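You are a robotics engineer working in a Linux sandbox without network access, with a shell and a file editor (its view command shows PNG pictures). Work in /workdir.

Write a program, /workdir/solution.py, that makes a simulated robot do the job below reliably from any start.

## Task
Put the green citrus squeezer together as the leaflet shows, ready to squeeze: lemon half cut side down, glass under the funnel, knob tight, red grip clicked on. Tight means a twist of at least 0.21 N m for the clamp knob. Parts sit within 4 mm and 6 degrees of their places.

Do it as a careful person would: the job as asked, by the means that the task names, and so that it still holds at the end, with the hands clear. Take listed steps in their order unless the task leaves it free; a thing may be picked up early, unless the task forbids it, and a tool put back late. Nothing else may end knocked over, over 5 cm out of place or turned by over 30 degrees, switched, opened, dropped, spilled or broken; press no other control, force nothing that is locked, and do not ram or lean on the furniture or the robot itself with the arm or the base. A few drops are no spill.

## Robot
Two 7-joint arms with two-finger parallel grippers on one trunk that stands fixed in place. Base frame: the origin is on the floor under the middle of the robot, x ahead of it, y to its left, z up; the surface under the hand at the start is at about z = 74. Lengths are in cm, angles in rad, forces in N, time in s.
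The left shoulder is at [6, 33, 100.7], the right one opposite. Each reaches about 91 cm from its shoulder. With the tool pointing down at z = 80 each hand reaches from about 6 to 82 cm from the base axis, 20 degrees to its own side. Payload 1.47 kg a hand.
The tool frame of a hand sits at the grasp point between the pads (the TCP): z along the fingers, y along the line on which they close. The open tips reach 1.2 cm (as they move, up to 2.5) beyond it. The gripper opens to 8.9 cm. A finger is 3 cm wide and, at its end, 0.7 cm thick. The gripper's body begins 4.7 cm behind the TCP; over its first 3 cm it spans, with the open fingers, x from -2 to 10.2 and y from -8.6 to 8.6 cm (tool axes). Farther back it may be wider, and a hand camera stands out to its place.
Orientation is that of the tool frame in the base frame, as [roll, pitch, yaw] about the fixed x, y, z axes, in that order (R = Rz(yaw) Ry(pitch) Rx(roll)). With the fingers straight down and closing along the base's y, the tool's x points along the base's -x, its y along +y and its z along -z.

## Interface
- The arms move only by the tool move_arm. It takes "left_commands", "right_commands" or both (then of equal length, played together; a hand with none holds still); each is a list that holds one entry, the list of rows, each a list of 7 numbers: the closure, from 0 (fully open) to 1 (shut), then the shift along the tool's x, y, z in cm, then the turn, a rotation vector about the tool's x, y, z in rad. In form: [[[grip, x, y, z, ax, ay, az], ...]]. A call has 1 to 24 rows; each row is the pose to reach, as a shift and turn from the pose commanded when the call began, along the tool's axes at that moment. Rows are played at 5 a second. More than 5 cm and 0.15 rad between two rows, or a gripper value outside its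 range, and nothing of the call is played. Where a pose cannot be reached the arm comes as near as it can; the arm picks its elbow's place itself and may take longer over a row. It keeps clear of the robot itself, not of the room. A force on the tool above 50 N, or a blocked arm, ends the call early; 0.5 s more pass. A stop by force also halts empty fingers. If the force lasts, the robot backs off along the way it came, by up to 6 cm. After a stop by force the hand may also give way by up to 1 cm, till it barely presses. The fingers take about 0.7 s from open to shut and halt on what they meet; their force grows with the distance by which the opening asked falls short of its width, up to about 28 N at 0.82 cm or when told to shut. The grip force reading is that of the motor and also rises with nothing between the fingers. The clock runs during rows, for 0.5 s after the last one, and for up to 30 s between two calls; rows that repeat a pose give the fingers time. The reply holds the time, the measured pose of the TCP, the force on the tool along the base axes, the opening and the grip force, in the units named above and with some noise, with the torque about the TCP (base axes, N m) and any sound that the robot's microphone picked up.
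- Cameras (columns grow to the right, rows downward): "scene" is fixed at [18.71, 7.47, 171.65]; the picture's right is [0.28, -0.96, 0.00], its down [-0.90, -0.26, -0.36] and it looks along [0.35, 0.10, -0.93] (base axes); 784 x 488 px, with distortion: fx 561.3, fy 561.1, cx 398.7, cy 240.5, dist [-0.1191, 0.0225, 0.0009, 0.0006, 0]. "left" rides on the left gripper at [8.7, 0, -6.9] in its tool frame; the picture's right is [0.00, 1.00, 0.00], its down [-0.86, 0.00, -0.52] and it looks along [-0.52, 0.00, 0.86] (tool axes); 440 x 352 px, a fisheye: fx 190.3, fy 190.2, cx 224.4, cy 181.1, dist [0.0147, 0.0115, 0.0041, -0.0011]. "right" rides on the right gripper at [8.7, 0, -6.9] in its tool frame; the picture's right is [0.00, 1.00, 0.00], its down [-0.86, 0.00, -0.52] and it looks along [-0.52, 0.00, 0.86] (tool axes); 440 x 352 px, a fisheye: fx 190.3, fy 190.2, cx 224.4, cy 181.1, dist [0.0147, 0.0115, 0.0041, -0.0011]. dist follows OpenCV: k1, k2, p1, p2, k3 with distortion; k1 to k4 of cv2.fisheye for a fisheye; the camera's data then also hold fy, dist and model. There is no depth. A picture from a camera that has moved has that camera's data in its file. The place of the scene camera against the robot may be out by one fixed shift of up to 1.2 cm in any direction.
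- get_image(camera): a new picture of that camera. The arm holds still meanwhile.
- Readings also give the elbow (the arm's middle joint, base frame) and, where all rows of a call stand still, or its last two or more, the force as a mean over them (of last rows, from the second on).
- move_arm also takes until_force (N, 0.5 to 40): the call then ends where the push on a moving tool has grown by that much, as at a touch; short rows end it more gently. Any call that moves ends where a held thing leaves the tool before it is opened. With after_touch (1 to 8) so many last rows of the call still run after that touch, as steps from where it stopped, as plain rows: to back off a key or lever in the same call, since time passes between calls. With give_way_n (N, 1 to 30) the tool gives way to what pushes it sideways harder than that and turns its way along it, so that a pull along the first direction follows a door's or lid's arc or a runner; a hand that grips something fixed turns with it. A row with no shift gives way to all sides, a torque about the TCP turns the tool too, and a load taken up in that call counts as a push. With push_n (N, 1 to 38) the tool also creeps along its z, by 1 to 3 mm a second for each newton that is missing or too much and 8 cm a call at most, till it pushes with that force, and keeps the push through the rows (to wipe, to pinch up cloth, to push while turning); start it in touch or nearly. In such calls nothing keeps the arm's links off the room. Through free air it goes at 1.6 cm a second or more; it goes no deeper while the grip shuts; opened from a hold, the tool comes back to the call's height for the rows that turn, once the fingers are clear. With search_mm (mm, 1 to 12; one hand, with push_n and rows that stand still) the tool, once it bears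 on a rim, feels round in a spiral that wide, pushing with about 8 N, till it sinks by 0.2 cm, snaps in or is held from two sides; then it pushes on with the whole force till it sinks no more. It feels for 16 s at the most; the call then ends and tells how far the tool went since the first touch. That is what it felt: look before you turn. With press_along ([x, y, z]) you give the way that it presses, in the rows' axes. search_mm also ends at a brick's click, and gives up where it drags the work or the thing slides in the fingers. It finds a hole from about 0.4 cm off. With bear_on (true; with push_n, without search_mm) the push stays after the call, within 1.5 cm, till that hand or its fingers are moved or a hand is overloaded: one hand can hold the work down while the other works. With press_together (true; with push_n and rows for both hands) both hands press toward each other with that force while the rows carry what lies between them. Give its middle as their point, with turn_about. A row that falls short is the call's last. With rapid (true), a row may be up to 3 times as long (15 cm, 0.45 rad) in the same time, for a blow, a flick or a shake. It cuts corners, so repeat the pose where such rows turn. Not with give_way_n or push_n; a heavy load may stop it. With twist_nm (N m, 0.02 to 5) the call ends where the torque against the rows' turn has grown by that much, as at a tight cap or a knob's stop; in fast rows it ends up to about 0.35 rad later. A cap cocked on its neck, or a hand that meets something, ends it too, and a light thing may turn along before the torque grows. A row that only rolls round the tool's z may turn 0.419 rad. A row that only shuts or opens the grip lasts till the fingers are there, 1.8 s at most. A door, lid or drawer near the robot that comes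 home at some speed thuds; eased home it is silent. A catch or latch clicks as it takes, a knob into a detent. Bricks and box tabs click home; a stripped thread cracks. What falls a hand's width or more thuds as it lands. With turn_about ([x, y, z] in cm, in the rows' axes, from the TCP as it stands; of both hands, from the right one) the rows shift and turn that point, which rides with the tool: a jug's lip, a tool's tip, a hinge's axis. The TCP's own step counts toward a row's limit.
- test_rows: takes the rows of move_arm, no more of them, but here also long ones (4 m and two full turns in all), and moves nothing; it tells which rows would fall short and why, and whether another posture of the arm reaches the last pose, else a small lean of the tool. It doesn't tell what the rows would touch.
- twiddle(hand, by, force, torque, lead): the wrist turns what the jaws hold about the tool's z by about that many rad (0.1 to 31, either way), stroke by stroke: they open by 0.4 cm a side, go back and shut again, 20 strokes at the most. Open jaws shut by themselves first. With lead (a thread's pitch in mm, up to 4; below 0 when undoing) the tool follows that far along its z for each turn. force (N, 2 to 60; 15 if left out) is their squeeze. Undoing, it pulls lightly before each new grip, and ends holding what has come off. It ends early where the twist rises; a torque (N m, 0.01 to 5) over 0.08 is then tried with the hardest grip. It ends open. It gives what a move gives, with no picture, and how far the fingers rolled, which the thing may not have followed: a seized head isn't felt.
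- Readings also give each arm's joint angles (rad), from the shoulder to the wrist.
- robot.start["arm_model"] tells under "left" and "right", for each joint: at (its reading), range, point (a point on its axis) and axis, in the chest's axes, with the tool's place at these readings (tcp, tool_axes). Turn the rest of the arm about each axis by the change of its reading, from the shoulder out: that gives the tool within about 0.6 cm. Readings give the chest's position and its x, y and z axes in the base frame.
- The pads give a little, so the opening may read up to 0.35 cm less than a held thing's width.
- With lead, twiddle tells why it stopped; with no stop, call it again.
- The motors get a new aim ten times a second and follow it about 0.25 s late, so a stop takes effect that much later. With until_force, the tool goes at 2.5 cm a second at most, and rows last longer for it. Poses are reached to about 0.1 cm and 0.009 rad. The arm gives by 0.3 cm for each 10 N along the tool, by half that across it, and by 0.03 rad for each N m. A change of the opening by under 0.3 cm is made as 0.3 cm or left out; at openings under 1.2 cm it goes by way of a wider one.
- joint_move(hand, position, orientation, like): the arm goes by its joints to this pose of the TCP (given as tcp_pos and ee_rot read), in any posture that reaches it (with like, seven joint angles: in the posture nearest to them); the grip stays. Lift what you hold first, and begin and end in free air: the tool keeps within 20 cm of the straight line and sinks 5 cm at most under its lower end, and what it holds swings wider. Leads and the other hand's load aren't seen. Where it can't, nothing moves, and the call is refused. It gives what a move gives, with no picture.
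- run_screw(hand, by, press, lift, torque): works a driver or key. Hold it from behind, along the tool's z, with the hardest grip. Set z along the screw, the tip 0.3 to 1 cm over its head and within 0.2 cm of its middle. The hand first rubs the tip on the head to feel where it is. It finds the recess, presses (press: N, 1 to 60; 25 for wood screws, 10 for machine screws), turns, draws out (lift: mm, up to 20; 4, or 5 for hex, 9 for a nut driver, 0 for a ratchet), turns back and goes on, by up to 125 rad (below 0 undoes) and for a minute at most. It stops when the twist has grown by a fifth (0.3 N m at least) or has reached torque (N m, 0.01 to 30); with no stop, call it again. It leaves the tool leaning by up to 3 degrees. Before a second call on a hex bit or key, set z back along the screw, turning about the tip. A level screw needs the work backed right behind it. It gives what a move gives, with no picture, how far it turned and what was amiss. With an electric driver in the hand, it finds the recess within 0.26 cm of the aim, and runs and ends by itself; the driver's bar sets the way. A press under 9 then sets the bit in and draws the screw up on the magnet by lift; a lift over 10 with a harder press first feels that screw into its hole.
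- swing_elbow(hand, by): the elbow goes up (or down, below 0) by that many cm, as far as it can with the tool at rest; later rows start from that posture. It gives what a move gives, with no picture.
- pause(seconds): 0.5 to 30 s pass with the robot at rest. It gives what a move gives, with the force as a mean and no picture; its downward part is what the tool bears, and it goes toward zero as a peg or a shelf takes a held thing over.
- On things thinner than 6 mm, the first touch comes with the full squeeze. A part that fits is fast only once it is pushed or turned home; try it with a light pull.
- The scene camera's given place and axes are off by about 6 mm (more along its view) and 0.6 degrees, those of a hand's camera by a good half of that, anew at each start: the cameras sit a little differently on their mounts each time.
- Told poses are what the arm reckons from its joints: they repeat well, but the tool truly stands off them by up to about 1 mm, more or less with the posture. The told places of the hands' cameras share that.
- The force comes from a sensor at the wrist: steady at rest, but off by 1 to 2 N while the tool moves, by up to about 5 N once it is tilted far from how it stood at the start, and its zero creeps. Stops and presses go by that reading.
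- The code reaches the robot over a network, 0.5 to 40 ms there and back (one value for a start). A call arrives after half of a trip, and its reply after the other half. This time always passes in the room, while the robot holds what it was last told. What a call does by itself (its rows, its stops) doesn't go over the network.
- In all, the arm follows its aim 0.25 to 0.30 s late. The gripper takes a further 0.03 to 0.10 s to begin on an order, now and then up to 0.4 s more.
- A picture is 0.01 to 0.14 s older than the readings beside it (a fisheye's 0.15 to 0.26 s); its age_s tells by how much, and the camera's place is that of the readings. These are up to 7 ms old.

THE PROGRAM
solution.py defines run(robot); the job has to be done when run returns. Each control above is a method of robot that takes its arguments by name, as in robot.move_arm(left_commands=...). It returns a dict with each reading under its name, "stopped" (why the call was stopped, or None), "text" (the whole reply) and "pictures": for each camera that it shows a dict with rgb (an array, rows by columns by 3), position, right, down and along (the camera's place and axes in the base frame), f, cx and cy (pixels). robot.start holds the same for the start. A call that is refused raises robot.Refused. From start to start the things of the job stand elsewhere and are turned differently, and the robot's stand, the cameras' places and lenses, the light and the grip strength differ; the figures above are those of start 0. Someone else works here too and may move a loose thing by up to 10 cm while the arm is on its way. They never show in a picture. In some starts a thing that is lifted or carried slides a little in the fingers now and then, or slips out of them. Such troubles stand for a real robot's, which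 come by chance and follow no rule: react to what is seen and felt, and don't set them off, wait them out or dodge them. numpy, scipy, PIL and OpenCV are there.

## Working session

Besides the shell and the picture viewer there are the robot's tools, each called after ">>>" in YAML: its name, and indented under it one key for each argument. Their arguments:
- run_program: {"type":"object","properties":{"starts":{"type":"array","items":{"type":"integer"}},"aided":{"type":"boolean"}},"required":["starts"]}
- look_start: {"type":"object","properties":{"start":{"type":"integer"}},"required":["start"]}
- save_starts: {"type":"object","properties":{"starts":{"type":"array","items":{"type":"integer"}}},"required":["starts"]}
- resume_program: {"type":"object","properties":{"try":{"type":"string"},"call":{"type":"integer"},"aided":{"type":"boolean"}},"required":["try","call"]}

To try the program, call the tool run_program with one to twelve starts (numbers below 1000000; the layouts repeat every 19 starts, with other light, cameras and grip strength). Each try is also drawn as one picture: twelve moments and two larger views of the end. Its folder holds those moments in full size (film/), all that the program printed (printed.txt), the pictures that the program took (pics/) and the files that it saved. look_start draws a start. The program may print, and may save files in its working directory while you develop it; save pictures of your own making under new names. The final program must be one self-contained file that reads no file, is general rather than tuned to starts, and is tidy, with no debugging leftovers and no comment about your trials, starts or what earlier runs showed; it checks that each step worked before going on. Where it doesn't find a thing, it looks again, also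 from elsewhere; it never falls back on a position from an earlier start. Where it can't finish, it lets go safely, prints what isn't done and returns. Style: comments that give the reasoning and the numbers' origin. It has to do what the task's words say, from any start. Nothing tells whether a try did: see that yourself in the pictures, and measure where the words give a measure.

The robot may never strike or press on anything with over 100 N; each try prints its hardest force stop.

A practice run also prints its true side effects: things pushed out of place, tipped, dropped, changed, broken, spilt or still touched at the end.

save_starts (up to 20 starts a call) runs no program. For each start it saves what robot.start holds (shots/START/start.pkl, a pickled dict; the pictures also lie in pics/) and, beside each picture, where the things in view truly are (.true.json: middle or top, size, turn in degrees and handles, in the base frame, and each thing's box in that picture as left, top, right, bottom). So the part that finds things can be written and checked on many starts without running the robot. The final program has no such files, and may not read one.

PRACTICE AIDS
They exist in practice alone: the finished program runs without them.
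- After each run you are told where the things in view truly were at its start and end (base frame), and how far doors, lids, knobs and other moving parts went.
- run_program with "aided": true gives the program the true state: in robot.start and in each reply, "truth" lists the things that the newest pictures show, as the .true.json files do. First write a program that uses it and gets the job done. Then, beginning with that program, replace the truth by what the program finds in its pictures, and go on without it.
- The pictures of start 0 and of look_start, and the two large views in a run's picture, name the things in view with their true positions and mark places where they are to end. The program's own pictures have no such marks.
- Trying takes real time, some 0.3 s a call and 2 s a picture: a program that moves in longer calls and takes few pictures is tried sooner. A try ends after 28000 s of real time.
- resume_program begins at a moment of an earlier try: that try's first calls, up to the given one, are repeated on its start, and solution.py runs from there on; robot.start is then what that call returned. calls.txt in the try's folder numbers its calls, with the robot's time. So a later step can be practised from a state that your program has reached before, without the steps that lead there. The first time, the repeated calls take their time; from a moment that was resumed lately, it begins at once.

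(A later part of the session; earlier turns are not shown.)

```bash
cd /workdir && wc -l src/*.py && cat src/90_job.py
```

```text
    90 src/10_geom.py
   183 src/20_shape.py
   235 src/30_parts.py
   256 src/40_vision.py
   361 src/45_top.py
   215 src/50_arm.py
   175 src/55_grasps.py
    99 src/60_body.py
   139 src/80_mover.py
   253 src/85_watcher.py
   575 src/90_job.py
  2581 total


# ---------------------------------------------------------------- the job

PITCH = 0.125  # of the stud's thread
ENOUGH, TIGHT = 0.27, 0.33  # N m: the task's 0.21 plus the thread's own friction, and that plus the sensor's noise
KNOB_OPENING = 4.3  # half a cm clear of its corners
CUPS = ("dish", "glass", "funnel", "strainer", "lemon")  # these sit loosely, and can be taken out again
PRESSES = pinches(0, GRIP_LENGTH, (0, 40, 55, 70))  # shut fingers on the top of the red grip
Way = namedtuple("Way", "cost hand grasp turn wider")  # turn leaves the part as it is; wider adds to the opening


class Slipped(Moved):
    """A part has left the fingers."""


class Job(Watcher):
    def __init__(self, robot):
        super().__init__(robot)
        self.grasp = self.first_seen = None  # how the carried part is held, and how its hand's camera saw that
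        self.wary = self.strained = 0  # how many more small steps the knob gets, and how many it has resisted
        self.tight = False
        self.reseated, self.unconfirmed = [], []

    # ---- taking a part

    def seat_costs(self, step, hand, holds, gap):
        room = self.room(hand, step.part, parked=True)
        stops = [step.stops(turn, hold) for hold in holds for turn in step.turns]
        costs = ease(self.arms[hand], self.rest[hand], stops, room, gap + 1).reshape(len(holds), -1)
        if step.part.kind == "knob":  # the hand should go 240 degrees round it before a joint nears its end
            costs += [0.5 * np.maximum(16 - run_lengths(row < 1.2), 0) for row in costs]
        return costs

    def seatable(self, step):
        """For each hand and grasp, the cost of getting the part from there onto its seat."""
        grasps = GRASPS[step.part.kind]
        return {hand: self.seat_costs(step, hand, [g.at for g in grasps], grasps[0].width).min(1).clip(max=DETOUR)
                for hand in HANDS}

    def ways_to_take(self, part, at, costs):
        """The ways to take the part at this pose, the easiest first; costs are those of going on to its seat."""
        ways, turns = [], pick_turns(part.kind, at)
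        for hand in HANDS:
            room = self.room(hand, part, parked=True)
            for grasp, cost in zip(GRASPS[part.kind], costs[hand]):
                if grasp.up @ at[2, :3] > 0.9:
                    stops = [pick_stops(at @ turn @ grasp.at) for turn, _ in turns]
                    total = ease(self.arms[hand], self.rest[hand], stops, room, grasp.opening)
                    total += cost + grasp.cost + np.array([wider for _, wider in turns])
                    ways += [Way(total[i], hand, grasp, *turns[i]) for i in np.argsort(total)[:2] if np.isfinite(total[i])]
        return sorted(ways, key=lambda way: way.cost)

    def fetch(self, step, attempt):
        """Take the part so that it can go onto its seat; where no grasp does for both, put it down better first.

        So that a failure isn't just repeated, every third attempt goes to the other hand, and later ones skip ways.
        """
        part, costs, skip = step.part, self.seatable(step), attempt // 3 * 2
        for _ in range(4):
            ways = self.ways_to_take(part, part.pose, costs)
            direct = [way for way in ways if way.cost < DETOUR]
            direct.sort(key=lambda way: attempt % 3 == 2 and way.hand == ways[0].hand)
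            if self.pick(part, (direct[skip:] + direct[:skip])[:8] + ways[len(direct):][:8]).cost < DETOUR:
                return
            self.set_down(part, costs)
        raise NoWay(f"the {part.kind} can't be taken so that it goes onto its seat")

    def reach_for(self, part, ways):
        """Bring a hand over the part by the first of the ways that has a path; returns that way."""
        for way in ways:
            goal = part.pose @ way.turn @ way.grasp.at
            opening = way.grasp.opening + way.wider
            self.park(other(way.hand))
            try:
                self.travel(way.hand, [backed(goal, HOVER)], lambda hover: straight(hover, goal), opening)
                return way
            except NoWay:
                continue
        raise NoWay(f"no hand gets at the {part.kind}")

    def check_part(self, part, picture):
        """Measure the part once more from just above it: someone may have moved it meanwhile."""
        kept = part.pose
        if part.kind == "rod":
            view = TopView(picture)
            poses = [spun("rod", kept, a) for a in np.arange(-4, 5) * 0.025]
            score, part.pose = max((likeness("rod", at, [view], 1) for at in poses), key=lambda r: r[0])
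        else:
            score = measure(on_table(part, 0.3, 0.05), [picture], self.things)
        self.note("hover", part.kind, score, (inv(kept) @ part.pose))
        if score < 0.4 * CLEARNESS[part.kind]:
            part.pose = kept
            raise Moved([part])
        if part.kind in ("grip", *FLOORS) and self.rests_on_table(part) and face(part, [picture], self.things):
            raise Stuck(f"the {part.kind} lies the other way round")

    def pick(self, part, ways):
        """Take the part off its rest; returns the way that was used."""
        way = _, hand, grasp, turn, _ = self.reach_for(part, ways)
        picture, hover = self.snap(hand), self.tool(hand)
        self.check_part(part, picture)
        self.check_loose(picture, part)
        goal = part.pose @ turn @ grasp.at
        self.line(hand, backed(goal, HOVER - 1))
        if self.feel(hand, goal[:3, 3] - self.tool(hand)[:3, 3], force=6) > 0.4:
            self.line(hand, hover, 1.2)
            raise Moved([part])
        self.line(hand, goal)
        if not self.close_on(hand, part, grasp):
            gap = self.gap(hand)
            self.jaws(hand, grasp.opening)
            self.line(hand, hover, 1.2)
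            self.wrong_width(part, gap)
        # The jaws have centred the part between them; across that it stayed where it was measured.
        lift = 6 if part.middle[2] > TABLE + 8 else 4  # the funnel's spout has to clear the bracket
        held = inv(self.tool(hand)) @ part.pose @ turn
        part.pose, part.carrier, self.grasp = shifted(held, -(held @ grasp.at)[1, 3] * EY), hand, grasp
        self.stand_still(hand)
        self.first_seen = self.seen_in_hand(part, part.pose, self.snap(hand), (0.1, 0.05, 0.1, 0.01, 0.02, 0.01))
        self.carry(hand, lift * EZ)
        self.check_hold(part, self.snap(hand))
        return way

    def close_on(self, hand, part, grasp):
        """Shut the jaws on the part; returns whether they then hold something of its width."""
        if part.kind == "lemon":
            self.close_gently(hand, grasp.width)
        else:
            self.jaws(hand, 0)
        self.note("closed", part.kind, self.gap(hand), self.reading(hand, "gripper_force"))
        tolerance = 0.17 if part.kind == "dish" else 0.3  # the strainer is 0.3 cm wider
        return abs(self.gap(hand) - grasp.width) < tolerance and self.reading(hand, "gripper_force") > 2

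    def close_gently(self, hand, width):
        """Step in on the lemon by the jaws' least step, each worth 7 N: it is soft, and a full grip may shoot it out."""
        for step in range(5):
            self.jaws(hand, width + 0.29 - 0.32 * step)
            self.stand_still(hand)
            if self.reading(hand, "gripper_force") > 8:
                break

    def wrong_width(self, part, gap):
        """The jaws tell what pictures may confuse: the rod's two ends, and dish from strainer."""
        twin = next((t for t in self.things if t.kind == "strainer" and t not in self.fitted), None)
        if part.kind == "rod" and 1.3 < gap < 1.9:
            part.pose = spun("rod", part.pose, np.pi)
        elif part.kind == "dish" and twin and abs(gap - GRASPS["strainer"][0].width) < 0.12:
            part.pose, twin.pose = twin.pose, part.pose
        else:
            raise Moved([part])
        raise Stuck(f"the {part.kind} isn't as it looked")

    # ---- holding it

    def seen_in_hand(self, part, near, picture, doubt):
        """The part as the hand's own camera sees it; the doubt's z is down the pads and its y is their axis."""
        ghost, up = Thing(part.kind, near, part.carrier), picture.tools[part.carrier][2]
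        pivot = pose((0, 0, 1.5), EY * np.arctan2(-up[0], -up[2]))
        measure(Unknown(ghost, doubt, pivot), [picture], [t for t in self.things if t is not part])
        return ghost

    def check_hold(self, part, picture):
        """Follow a part that has slid or swung between the pads.

        One camera misjudges a part a little, but always alike, so only the change since it was taken counts;
        and only where the old outline has lost its edges, as a slide of 2 mm makes it.
        """
        seen = self.seen_in_hand(part, self.first_seen.pose, picture, (0.03, 0.01, 0.35, 0.003, 0.06, 0.003))
        others = [t for t in self.things if t is not part]
        before, now = (np.prod(support(ghost, [picture], others)) for ghost in (self.first_seen, seen))
        self.note("hold", before, now, seen.pose @ inv(self.first_seen.pose), seen.middle - self.first_seen.middle)
        if before < 0.6 * now:
            self.note("SLID")
            part.pose, self.first_seen = seen.pose @ inv(self.first_seen.pose) @ part.pose, seen

    def play(self, hand, poses, opening=None, **options):
        """Every move also checks that the hand still has its part."""
        stopped, part = super().play(hand, poses, opening, **options), self.load(hand)
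        if part and (self.gap(hand) < self.grasp.width - 0.55 or self.reading(hand, "gripper_force") < 0.5):
            self.let_go(hand)
            raise Slipped([part])
        return stopped

    def carry(self, hand, way):
        self.line(hand, shifted(self.tool(hand), way), 1.2, rest=2)

    def let_go(self, hand):
        part = self.load(hand)
        part.pose, part.carrier = self.tool(hand) @ part.pose, None
        self.jaws(hand, self.grasp.width + 1.2)

    def back_off(self, hand):
        self.line(hand, backed(self.tool(hand), 5), 1.2, rest=2)

    def free_places(self, part):
        """Places on the table with room for the part and the fingers, those in easy reach and close by first."""
        radius, here = part.shape.ball[1], self.tool(part.carrier)[:3, 3]
        points = GRID[::8, ::8][grown(self.top, -radius - 1)[::8, ::8]]
        skin = np.vstack([apply(t.pose, t.shape.skin)[:, :2] for t in self.things if t is not part])
        clear = np.minimum(cKDTree(skin).query(points[:, :2])[0] - radius, 7)
        cost = 0.1 * np.linalg.norm(points - here, axis=1) + 0.2 * np.abs(points[:, 0] - 52) - clear
        places = []
        for i in np.argsort(cost):
            if clear[i] > 2 and len(places) < 8 and all(np.linalg.norm(points[i] - p) > 5 for p in places):
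                places.append(points[i])
        return places

    def places_to_put(self, part, costs):
        """Costs, tool poses and the part's poses afterwards; the costs include taking it again, if those are given."""
        hand, places, found = part.carrier, self.free_places(part), []
        room = self.room(hand, parked=True)
        for put, lies in puttings(part.kind):
            centred = pose(-apply(lies, part.shape.ball[0]) * (1, 1, 0))
            frames = [yawed(k * np.pi / 6, place) @ centred for place in places for k in range(12)]
            tools = [frame @ put @ inv(part.pose) for frame in frames]
            cost = ease(self.arms[hand], self.rest[hand], [pick_stops(tool) for tool in tools], room, self.grasp.opening)
            cost += 0.02 * np.arange(len(frames)) + 3 * put[2, 3]
            for i in np.argsort(cost)[:min(30, np.isfinite(cost).sum())]:
                ways = self.ways_to_take(part, frames[i] @ lies, costs) if costs else []
                again = ways[0].cost if ways else 3 * DETOUR * bool(costs)
                found.append((cost[i] + again, tools[i], frames[i] @ lies))
                if sum(total < DETOUR for total, _, _ in found) > 2:
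                    return found
        return found

    def set_down(self, part, costs=None):
        """Put the carried part on the table: where it is easiest to take for its seat, if the costs of that are given."""
        hand, places = part.carrier, sorted(self.places_to_put(part, costs), key=lambda place: place[0])[:4]
        goals = [shifted(tool, 2.5 * EZ) for _, tool, _ in places]
        goal = self.travel(hand, goals)
        self.feel(hand, -4.5 * EZ, 1.7)
        self.let_go(hand)
        self.back_off(hand)
        part.pose = next(lies for over, (_, _, lies) in zip(goals, places) if over is goal)

    # ---- fitting it

    def insert(self, step):
        """Carry the part over its seat, look at both, and feel it down; returns how it is turned on the seat."""
        part, hand = step.part, step.part.carrier
        cost = self.seat_costs(step, hand, [inv(part.pose)], self.grasp.width)[0]
        turns = [step.turns[i] for i in np.argsort(cost)[:3] if np.isfinite(cost[i])]
        goals = [step.tool_at(step.lead + 1.5, turn, inv(part.pose)) for turn in turns]
        down = (step.short + 0.3 - step.lead - 1.5) * step.seat[:3, 2]
        goal = self.travel(hand, goals, lambda over: straight(over, shifted(over, down)))
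        turn = next(turn for turn, over in zip(turns, goals) if over is goal)
        picture = self.snap(hand)
        self.check_hold(part, picture)
        self.check_stand(picture)
        self.settle(hand, step.tool_at(step.lead + 0.6, turn, inv(part.pose)))
        if not (self.ease_in if part.kind in ("dish", "strainer") else self.lower)(step, hand):
            self.carry(hand, (step.lead + 1.5 - self.height(step)) * step.seat[:3, 2])
            raise Stuck(f"the {part.kind} doesn't go home")
        return turn

    def height(self, step):
        """How far the carried part is above its seat."""
        return (inv(step.seat) @ self.tool(step.part.carrier) @ step.part.pose)[2, 3]

    def lower(self, step, hand):
        """Feel the part down to its seat; where it bears on a rim or binds before that, feel round and push."""
        axis, past = step.seat[:3, 2], 0.0 if step.part.kind == "lemon" else 0.45
        for attempt in range(6):
            before = self.height(step)
            if attempt:
                self.jolted = True
                along = -self.tool(hand)[:3, :3].T @ axis
                self.play(hand, [self.tool(hand)], push_n=6, search_mm=4, press_along=along.tolist())
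                self.note("searched", inv(step.seat) @ self.tool(hand) @ step.part.pose, self.reply["text"][:0])
            if self.height(step) > step.short + 0.3:
                self.feel(hand, (step.short - past - self.height(step)) * axis, past + 0.3)
< truncated lines 286-299 >
...y bear, the torque tells which way to shift them.
        """
        self.stand_still(hand)
        foot, axis = step.seat[:3, 3] + step.lead * EZ, step.seat[:3, 2]
        idle, unloaded = self.torque(hand, foot), self.reading(hand, "contact_force")[2]
        way = (step.lead - self.height(step)) * axis
        for _ in range(24):
            self.line(hand, shifted(self.tool(hand), way), rest=2)
            bears = self.reading(hand, "contact_force")[2] - unloaded > 1.0
            self.note("eased", inv(step.seat) @ self.tool(hand) @ step.part.pose, self.reading(hand, "contact_force")[2] - unloaded, self.torque(hand, foot) - idle)
            if self.height(step) < (0.25 if bears else 0.05):
                return True
            way = 0.05 * axis - 0.1 * unit(np.cross(EZ, self.torque(hand, foot) - idle)) if bears else -0.13 * axis
        return False

    # ---- the knob

    def twist(self, hand):
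        """The torque against tightening, about the stud."""
        return self.torque(hand, self.stand.pose[:3, 3])[2]

    def arc(self, hand, middle, angle):
        """Poses that take the tool round the upright through middle; above 0 is clockwise, down the thread."""
        count, tool = max(1, int(np.ceil(abs(angle) / 0.135))), self.tool(hand)
        return [shifted(turned_about(tool, middle, -EZ * a), -EZ * PITCH * max(a, 0) / (2 * np.pi))
                for a in np.arange(1, count + 1) * angle / count]

    def free_arc(self, hand, knob, middle, direction):
        """How far the tool can go round that way before a joint ends or the hand meets the head."""
        arc = self.arc(hand, middle, direction * 4.05)
        arm, room, Q, free = self.arms[hand], self.room(hand, knob), self.joints(hand)[None], 0.0
        for at in arc:
            Q, error = arm.track(Q, at[None], 4)
            if error[0] > 0.08 or arm.room(Q)[0] < 0.1 or room.clearance(*arm.balls(Q, KNOB_OPENING))[0] < 0.05:
                break
            free += 4.05 / len(arc)
        return free

    def stroke(self, hand, knob):
        """Take the knob and turn it as far as the wrist goes; returns the angle, and whether the knob seems tight.

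        The hand bears down with 3 to 6 N, which starts the thread and keeps the stand from rocking and turning along.
        The stop by twist overshoots and turns back, so it only serves to tell that the knob has come down: from there
        it goes by 0.08 rad (0.07 N m) at a time, and the twist is read at rest.
        """
        idle, unloaded, middle = self.twist(hand), self.reading(hand, "contact_force")[2], knob.pose[:3, 3]
        self.jaws(hand, 0)
        start, room, turned = self.tool(hand), self.free_arc(hand, knob, middle, 1), 0.0
        for _ in range(80):
            if room - turned < 0.1:
                break
            light = self.reading(hand, "contact_force")[2] - unloaded < 4 and self.tool(hand)[2, 3] > start[2, 3] - 0.2
            rows = [shifted(at, -0.1 * light * EZ) for at in self.arc(hand, middle, 0.08 if self.wary else room - turned)]
            if self.wary:
                self.play(hand, rows)
            elif self.play(hand, rows, twist_nm=0.12):
                self.wary = 8
            self.stand_still(hand)
            turned, twist = wrap(-yaw_of(self.tool(hand) @ inv(start)) - room / 2) + room / 2, self.twist(hand) - idle
            self.wary, self.strained = 8 if twist > 0.1 else max(self.wary - 1, 0), self.strained + (twist > ENOUGH)
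            self.note("   twist", turned, twist, self.gap(hand), self.wary, self.reading(hand, "contact_force"))
            if twist > TIGHT or (twist > ENOUGH and self.strained > 4):
                return turned, True
        return turned, False

    def swing_back(self, hand, knob):
        """Take the open jaws back by whole flats, and centre them on the knob as the views from both ends show it.

        The stand creeps by a mm or so with each stroke; a hand that kept its old circle would rock it ever more.
        """
        pictures = [self.snap(hand)]
        back = np.floor(self.free_arc(hand, knob, knob.pose[:3, 3], -1) / (np.pi / 4)) * np.pi / 4
        if back:
            rows = self.arc(hand, knob.pose[:3, 3], -back)
            self.play(hand, rows + rows[-1:] * 2)
            pictures.append(self.snap(hand))
        seen = Thing("knob", yawed(yaw_of(self.tool(hand) @ inv(self.grasp.at)), knob.pose[:3, 3]))
        doubt = Unknown(seen, (0.15, 0.15, 0.07, 0, 0, 0.08))
        score = measure(doubt, pictures, [t for t in self.things if t is not knob])
        self.note("knob", back, score, doubt.x[[0, 1, 2, 5]], seen.pose[2, 3] - TABLE - SHOULDER, self.reading(hand, "contact_force"), self.true(seen))
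        if score < 0.3:
            raise Moved([self.stand])
        self.move_stand(shifted(self.stand.pose, doubt.x[:3] * (1, 1, 0)))
        knob.pose, self.jolted = seen.pose, True
        self.line(hand, knob.pose @ self.grasp.at, rest=2)

    def screw(self, hand, knob):
        """Turn the knob down in strokes; the stud has about six turns of thread, so ten are too many."""
        self.wary = self.strained = turned = 0
        self.stand_still(hand)
        while turned < 63 and not self.tight:
            self.swing_back(hand, knob)
            angle, tight = self.stroke(hand, knob)
            twist, turned = self.twist(hand), turned + (angle if angle > 0.3 else 10)  # it mustn't go on for ever
            self.jaws(hand, KNOB_OPENING)
            self.stand_still(hand)
            knob.pose[2, 3] = max(knob.pose[2, 3] - PITCH * angle / (2 * np.pi), self.stand.pose[2, 3] + SHOULDER - 0.05)
            self.note("   opened", turned, twist - self.twist(hand))
            # It is the knob that resists if the twist goes with the grip, and it is tight only when it is down.
            self.tight = tight and twist - self.twist(hand) > ENOUGH - 0.03 and knob.pose[2, 3] < TABLE + SHOULDER + 0.35

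    def tighten(self, attempt):
        """The first attempt finds the fingers still round the knob."""
        knob = self.fitted[-1]
        hand = min(HANDS, key=lambda h: np.linalg.norm(self.tool(h)[:3, 3] - knob.middle))
        if attempt:
            self.search_stand()
            costs = self.seatable(Step(knob, self.stand, pose(SHOULDER * EZ)))
            _, hand, self.grasp, turn, _ = self.reach_for(knob, self.ways_to_take(knob, knob.pose, costs)[:8])
            self.feel(hand, (knob.pose @ turn @ self.grasp.at)[:3, 3] - self.tool(hand)[:3, 3])
        try:
            self.screw(hand, knob)
        finally:
            self.jaws(hand, KNOB_OPENING)
            self.back_off(hand)
        if not self.tight:
            raise Stuck("the knob doesn't get tight")

    # ---- the red grip

    def click(self, grip):
        """Press the red grip home with the shut fingers, 2 mm (under 7 N) at a time, until it is heard to snap."""
        axis = grip.pose[:3, 2]
        for hand in sorted(HANDS, key=lambda h: np.linalg.norm(self.tool(h)[:3, 3] - grip.middle)):
            poses = [shifted(grip.pose @ turn @ press.at, 2 * axis) for press in PRESSES for turn in ROUND]
            cost = ease(self.arms[hand], self.rest[hand], [[at, shifted(at, -2.5 * axis)] for at in poses],
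                        self.room(hand, grip, parked=True), 0)
            cost += 0.5 * np.array([np.linalg.norm(rotvec((inv(self.tool(hand)) @ at)[:3, :3])) for at in poses])
            goals = [poses[i] for i in np.argsort(cost)[:4] if np.isfinite(cost[i])]
            if goals:
                break
        self.park(other(hand))
        self.travel(hand, goals, opening=0)
        idle = self.reading(hand, "contact_force")
        self.feel(hand, -3.5 * axis, force=3)
        for _ in range(30):
            push = (self.reading(hand, "contact_force") - idle) @ axis
            self.note("press", push, inv(grip.pose) @ self.tool(hand), self.sounds)
            if self.clicked or push > 42:
                break
            self.line(hand, shifted(self.tool(hand), -0.2 * axis), rest=1)
        self.line(hand, shifted(self.tool(hand), 3 * axis), 1)
        if not self.clicked:
            raise Stuck("the grip hasn't clicked")

    @property
    def clicked(self):
        return any("snap" in sound or "click" in sound for sound in self.sounds)

    # ---- checking it

    def seen_on_seat(self, part, pictures):
        """The fitted part as the pictures have it, their support for that, and its shift and lean from its place."""
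        seen, sunk = Thing(part.kind, part.pose), part.kind in ("dish", "funnel", "strainer")
        lean = 0.07 if sunk else 0.01  # only these can jam askew
        doubt = Unknown(seen, (0.25, 0.25, 0.12, lean, lean, 0.04))
        score = measure(doubt, pictures, [t for t in self.things if t is not part])
        shift, lean = np.linalg.norm(doubt.x[:3]), angle_between(seen.pose[:3, 2], EZ) * sunk
        self.note("seated", len(pictures), score, doubt.x[:3], np.degrees(lean))
        return seen, score, shift, lean

    def check_seated(self, part, pictures):
        """Look at the part on its seat: in the pictures at hand, and from two sides more where they leave a doubt."""
        _, score, shift, lean = self.seen_on_seat(part, pictures)
        if score > 0.42 and shift < 0.3 and lean < 0.075 and part.kind not in ("strainer", "lemon"):
            return
        seen, score, shift, lean = self.seen_on_seat(part, pictures + self.inspect(part))
        if score < 0.4 * CLEARNESS[part.kind]:
            self.fitted.remove(part)
            if self.search([part]) or not pictures:
                raise Stuck(f"the {part.kind} has fallen off")
            self.fitted.append(part)  # it is nowhere else, and the hand felt it go home
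            self.things.append(part)
        elif part.kind not in CUPS or (shift < 0.36 and lean < 0.09):
            return  # the limits are 4 mm and 6 degrees; the bracket itself droops by 2
        elif self.reseated.count(part) < 2:
            self.fitted.remove(part)
            self.reseated.append(part)
            part.pose = seen.pose
            raise Stuck(f"the {part.kind} sits askew")
        self.unconfirmed.append(part.kind)

    def measure_host(self, host):
        """Funnel, head and rod have play in their seats: measure them as they have come to sit."""
        sigma = dict(funnel=(0.15, 0.15, 0.1, 0.025, 0.025, 0), head=(0.1, 0.1, 0.05, 0.01, 0.01, 0.06),
                     rod=(0.1, 0.1, 0.1, 0.04, 0.04, 0.3))[host.kind]
        seen, pictures = Thing(host.kind, host.pose), self.inspect(host)
        score = measure(Unknown(seen, sigma, host.pose.copy()), pictures, [t for t in self.things if t is not host])
        self.note("host", host.kind, len(pictures), score, inv(host.pose) @ seen.pose)
        if pictures and score < 0.3:
            self.search_stand()
        elif pictures:
            host.pose = seen.pose

    # ---- step by step

    def next_step(self):
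        """The leaflet's next step, with the part of its kind that is in hand or else nearest to the stand."""
        kind, host, place = STEPS[len(self.fitted)]
        if not any(t.kind == kind for t in self.loose):
            if self.vain_searches > 3 or not self.search([Thing(kind, self.stand.pose)]):
                raise Stuck(f"the {kind} is nowhere to be seen")
        part = min((t for t in self.loose if t.kind == kind),
                   key=lambda t: (t.carrier is None, np.linalg.norm(t.middle - self.stand.middle)))
        return Step(part, next(t for t in [self.stand] + self.fitted if t.kind == host), place)

    def mount(self, step, attempt):
        part = step.part
        if self.jolted:
            self.search_stand()
        if part.carrier is None:
            if step.host is not self.stand:
                self.measure_host(step.host)
            self.fetch(step, attempt)
        hand, self.sounds = part.carrier, []
        turn = self.insert(step)
        self.let_go(hand)
        self.fitted.append(part)
        if part.kind != "knob":
            part.pose = step.seat @ turn
            self.back_off(hand)
            self.check_seated(part, [self.snap(hand)])

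    def recover(self, trouble):
        """Make the state known again before a step is tried anew."""
        if isinstance(trouble, Slipped):
            step = self.next_step()
            if np.linalg.norm((step.part.pose - step.seat)[:2, 3]) < 2 and step.part.kind != "knob":
                step.part.pose = step.seat  # it may well have fallen into place
                self.fitted.append(step.part)
                return self.check_seated(step.part, [])
        if isinstance(trouble, Moved):
            self.search(trouble.things)
        elif not isinstance(trouble, Nudged):
            for part in [t for t in self.loose if t.carrier]:
                self.set_down(part, self.seatable(self.next_step()))

    def insist(self, action, attempts=8):
        """Try an action, given the attempt's number, until it works."""
        trouble = None
        for attempt in range(attempts):
            try:
                if trouble:
                    self.recover(trouble)
                return action(attempt)
            except Stuck as error:
                trouble = error
                self.note("TROUBLE", str(error), self.reply["stopped"], self.sounds)
        raise trouble

    def advance(self):
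        done = len(self.fitted)
        self.insist(lambda attempt: len(self.fitted) > done or self.mount(self.next_step(), attempt))
        if self.fitted[-1].kind == "knob":
            self.insist(self.tighten, 3)
        elif self.fitted[-1].kind == "grip":
            self.insist(lambda _: self.clicked or self.click(self.fitted[-1]), 3)

    def assemble(self):
        self.survey()
        while len(self.fitted) < len(STEPS):
            self.advance()

    def withdraw(self):
        """Put down what a hand still holds, and take both hands away."""
        for hand in sorted(HANDS, key=lambda h: self.tool(h)[2, 3]):
            try:
                if self.load(hand):
                    self.set_down(self.load(hand))
                self.park(hand)
            except Stuck:
                if self.load(hand):
                    self.feel(hand, (TABLE - self.tool(hand)[2, 3]) * EZ)
                    self.let_go(hand)
                self.rise()

    def undone(self):
        left = [f"{kind} not fitted" for kind, _, _ in STEPS[len(self.fitted):]]
        left += ["knob not tight"] * (not self.tight) + ["grip not clicked on"] * (len(left) > 0 or not self.clicked)
        return left + [f"{kind} not seen to sit right" for kind in self.unconfirmed]


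def run(robot):
    job = Job(robot)
    try:
        job.assemble()
    except Exception as trouble:  # whatever went wrong, the hands still have to let go and leave
        print(f"Stopped: {trouble}.")
    job.withdraw()
    print("Not done: " + ", ".join(job.undone()) if job.undone() else "The squeezer is ready.")
```

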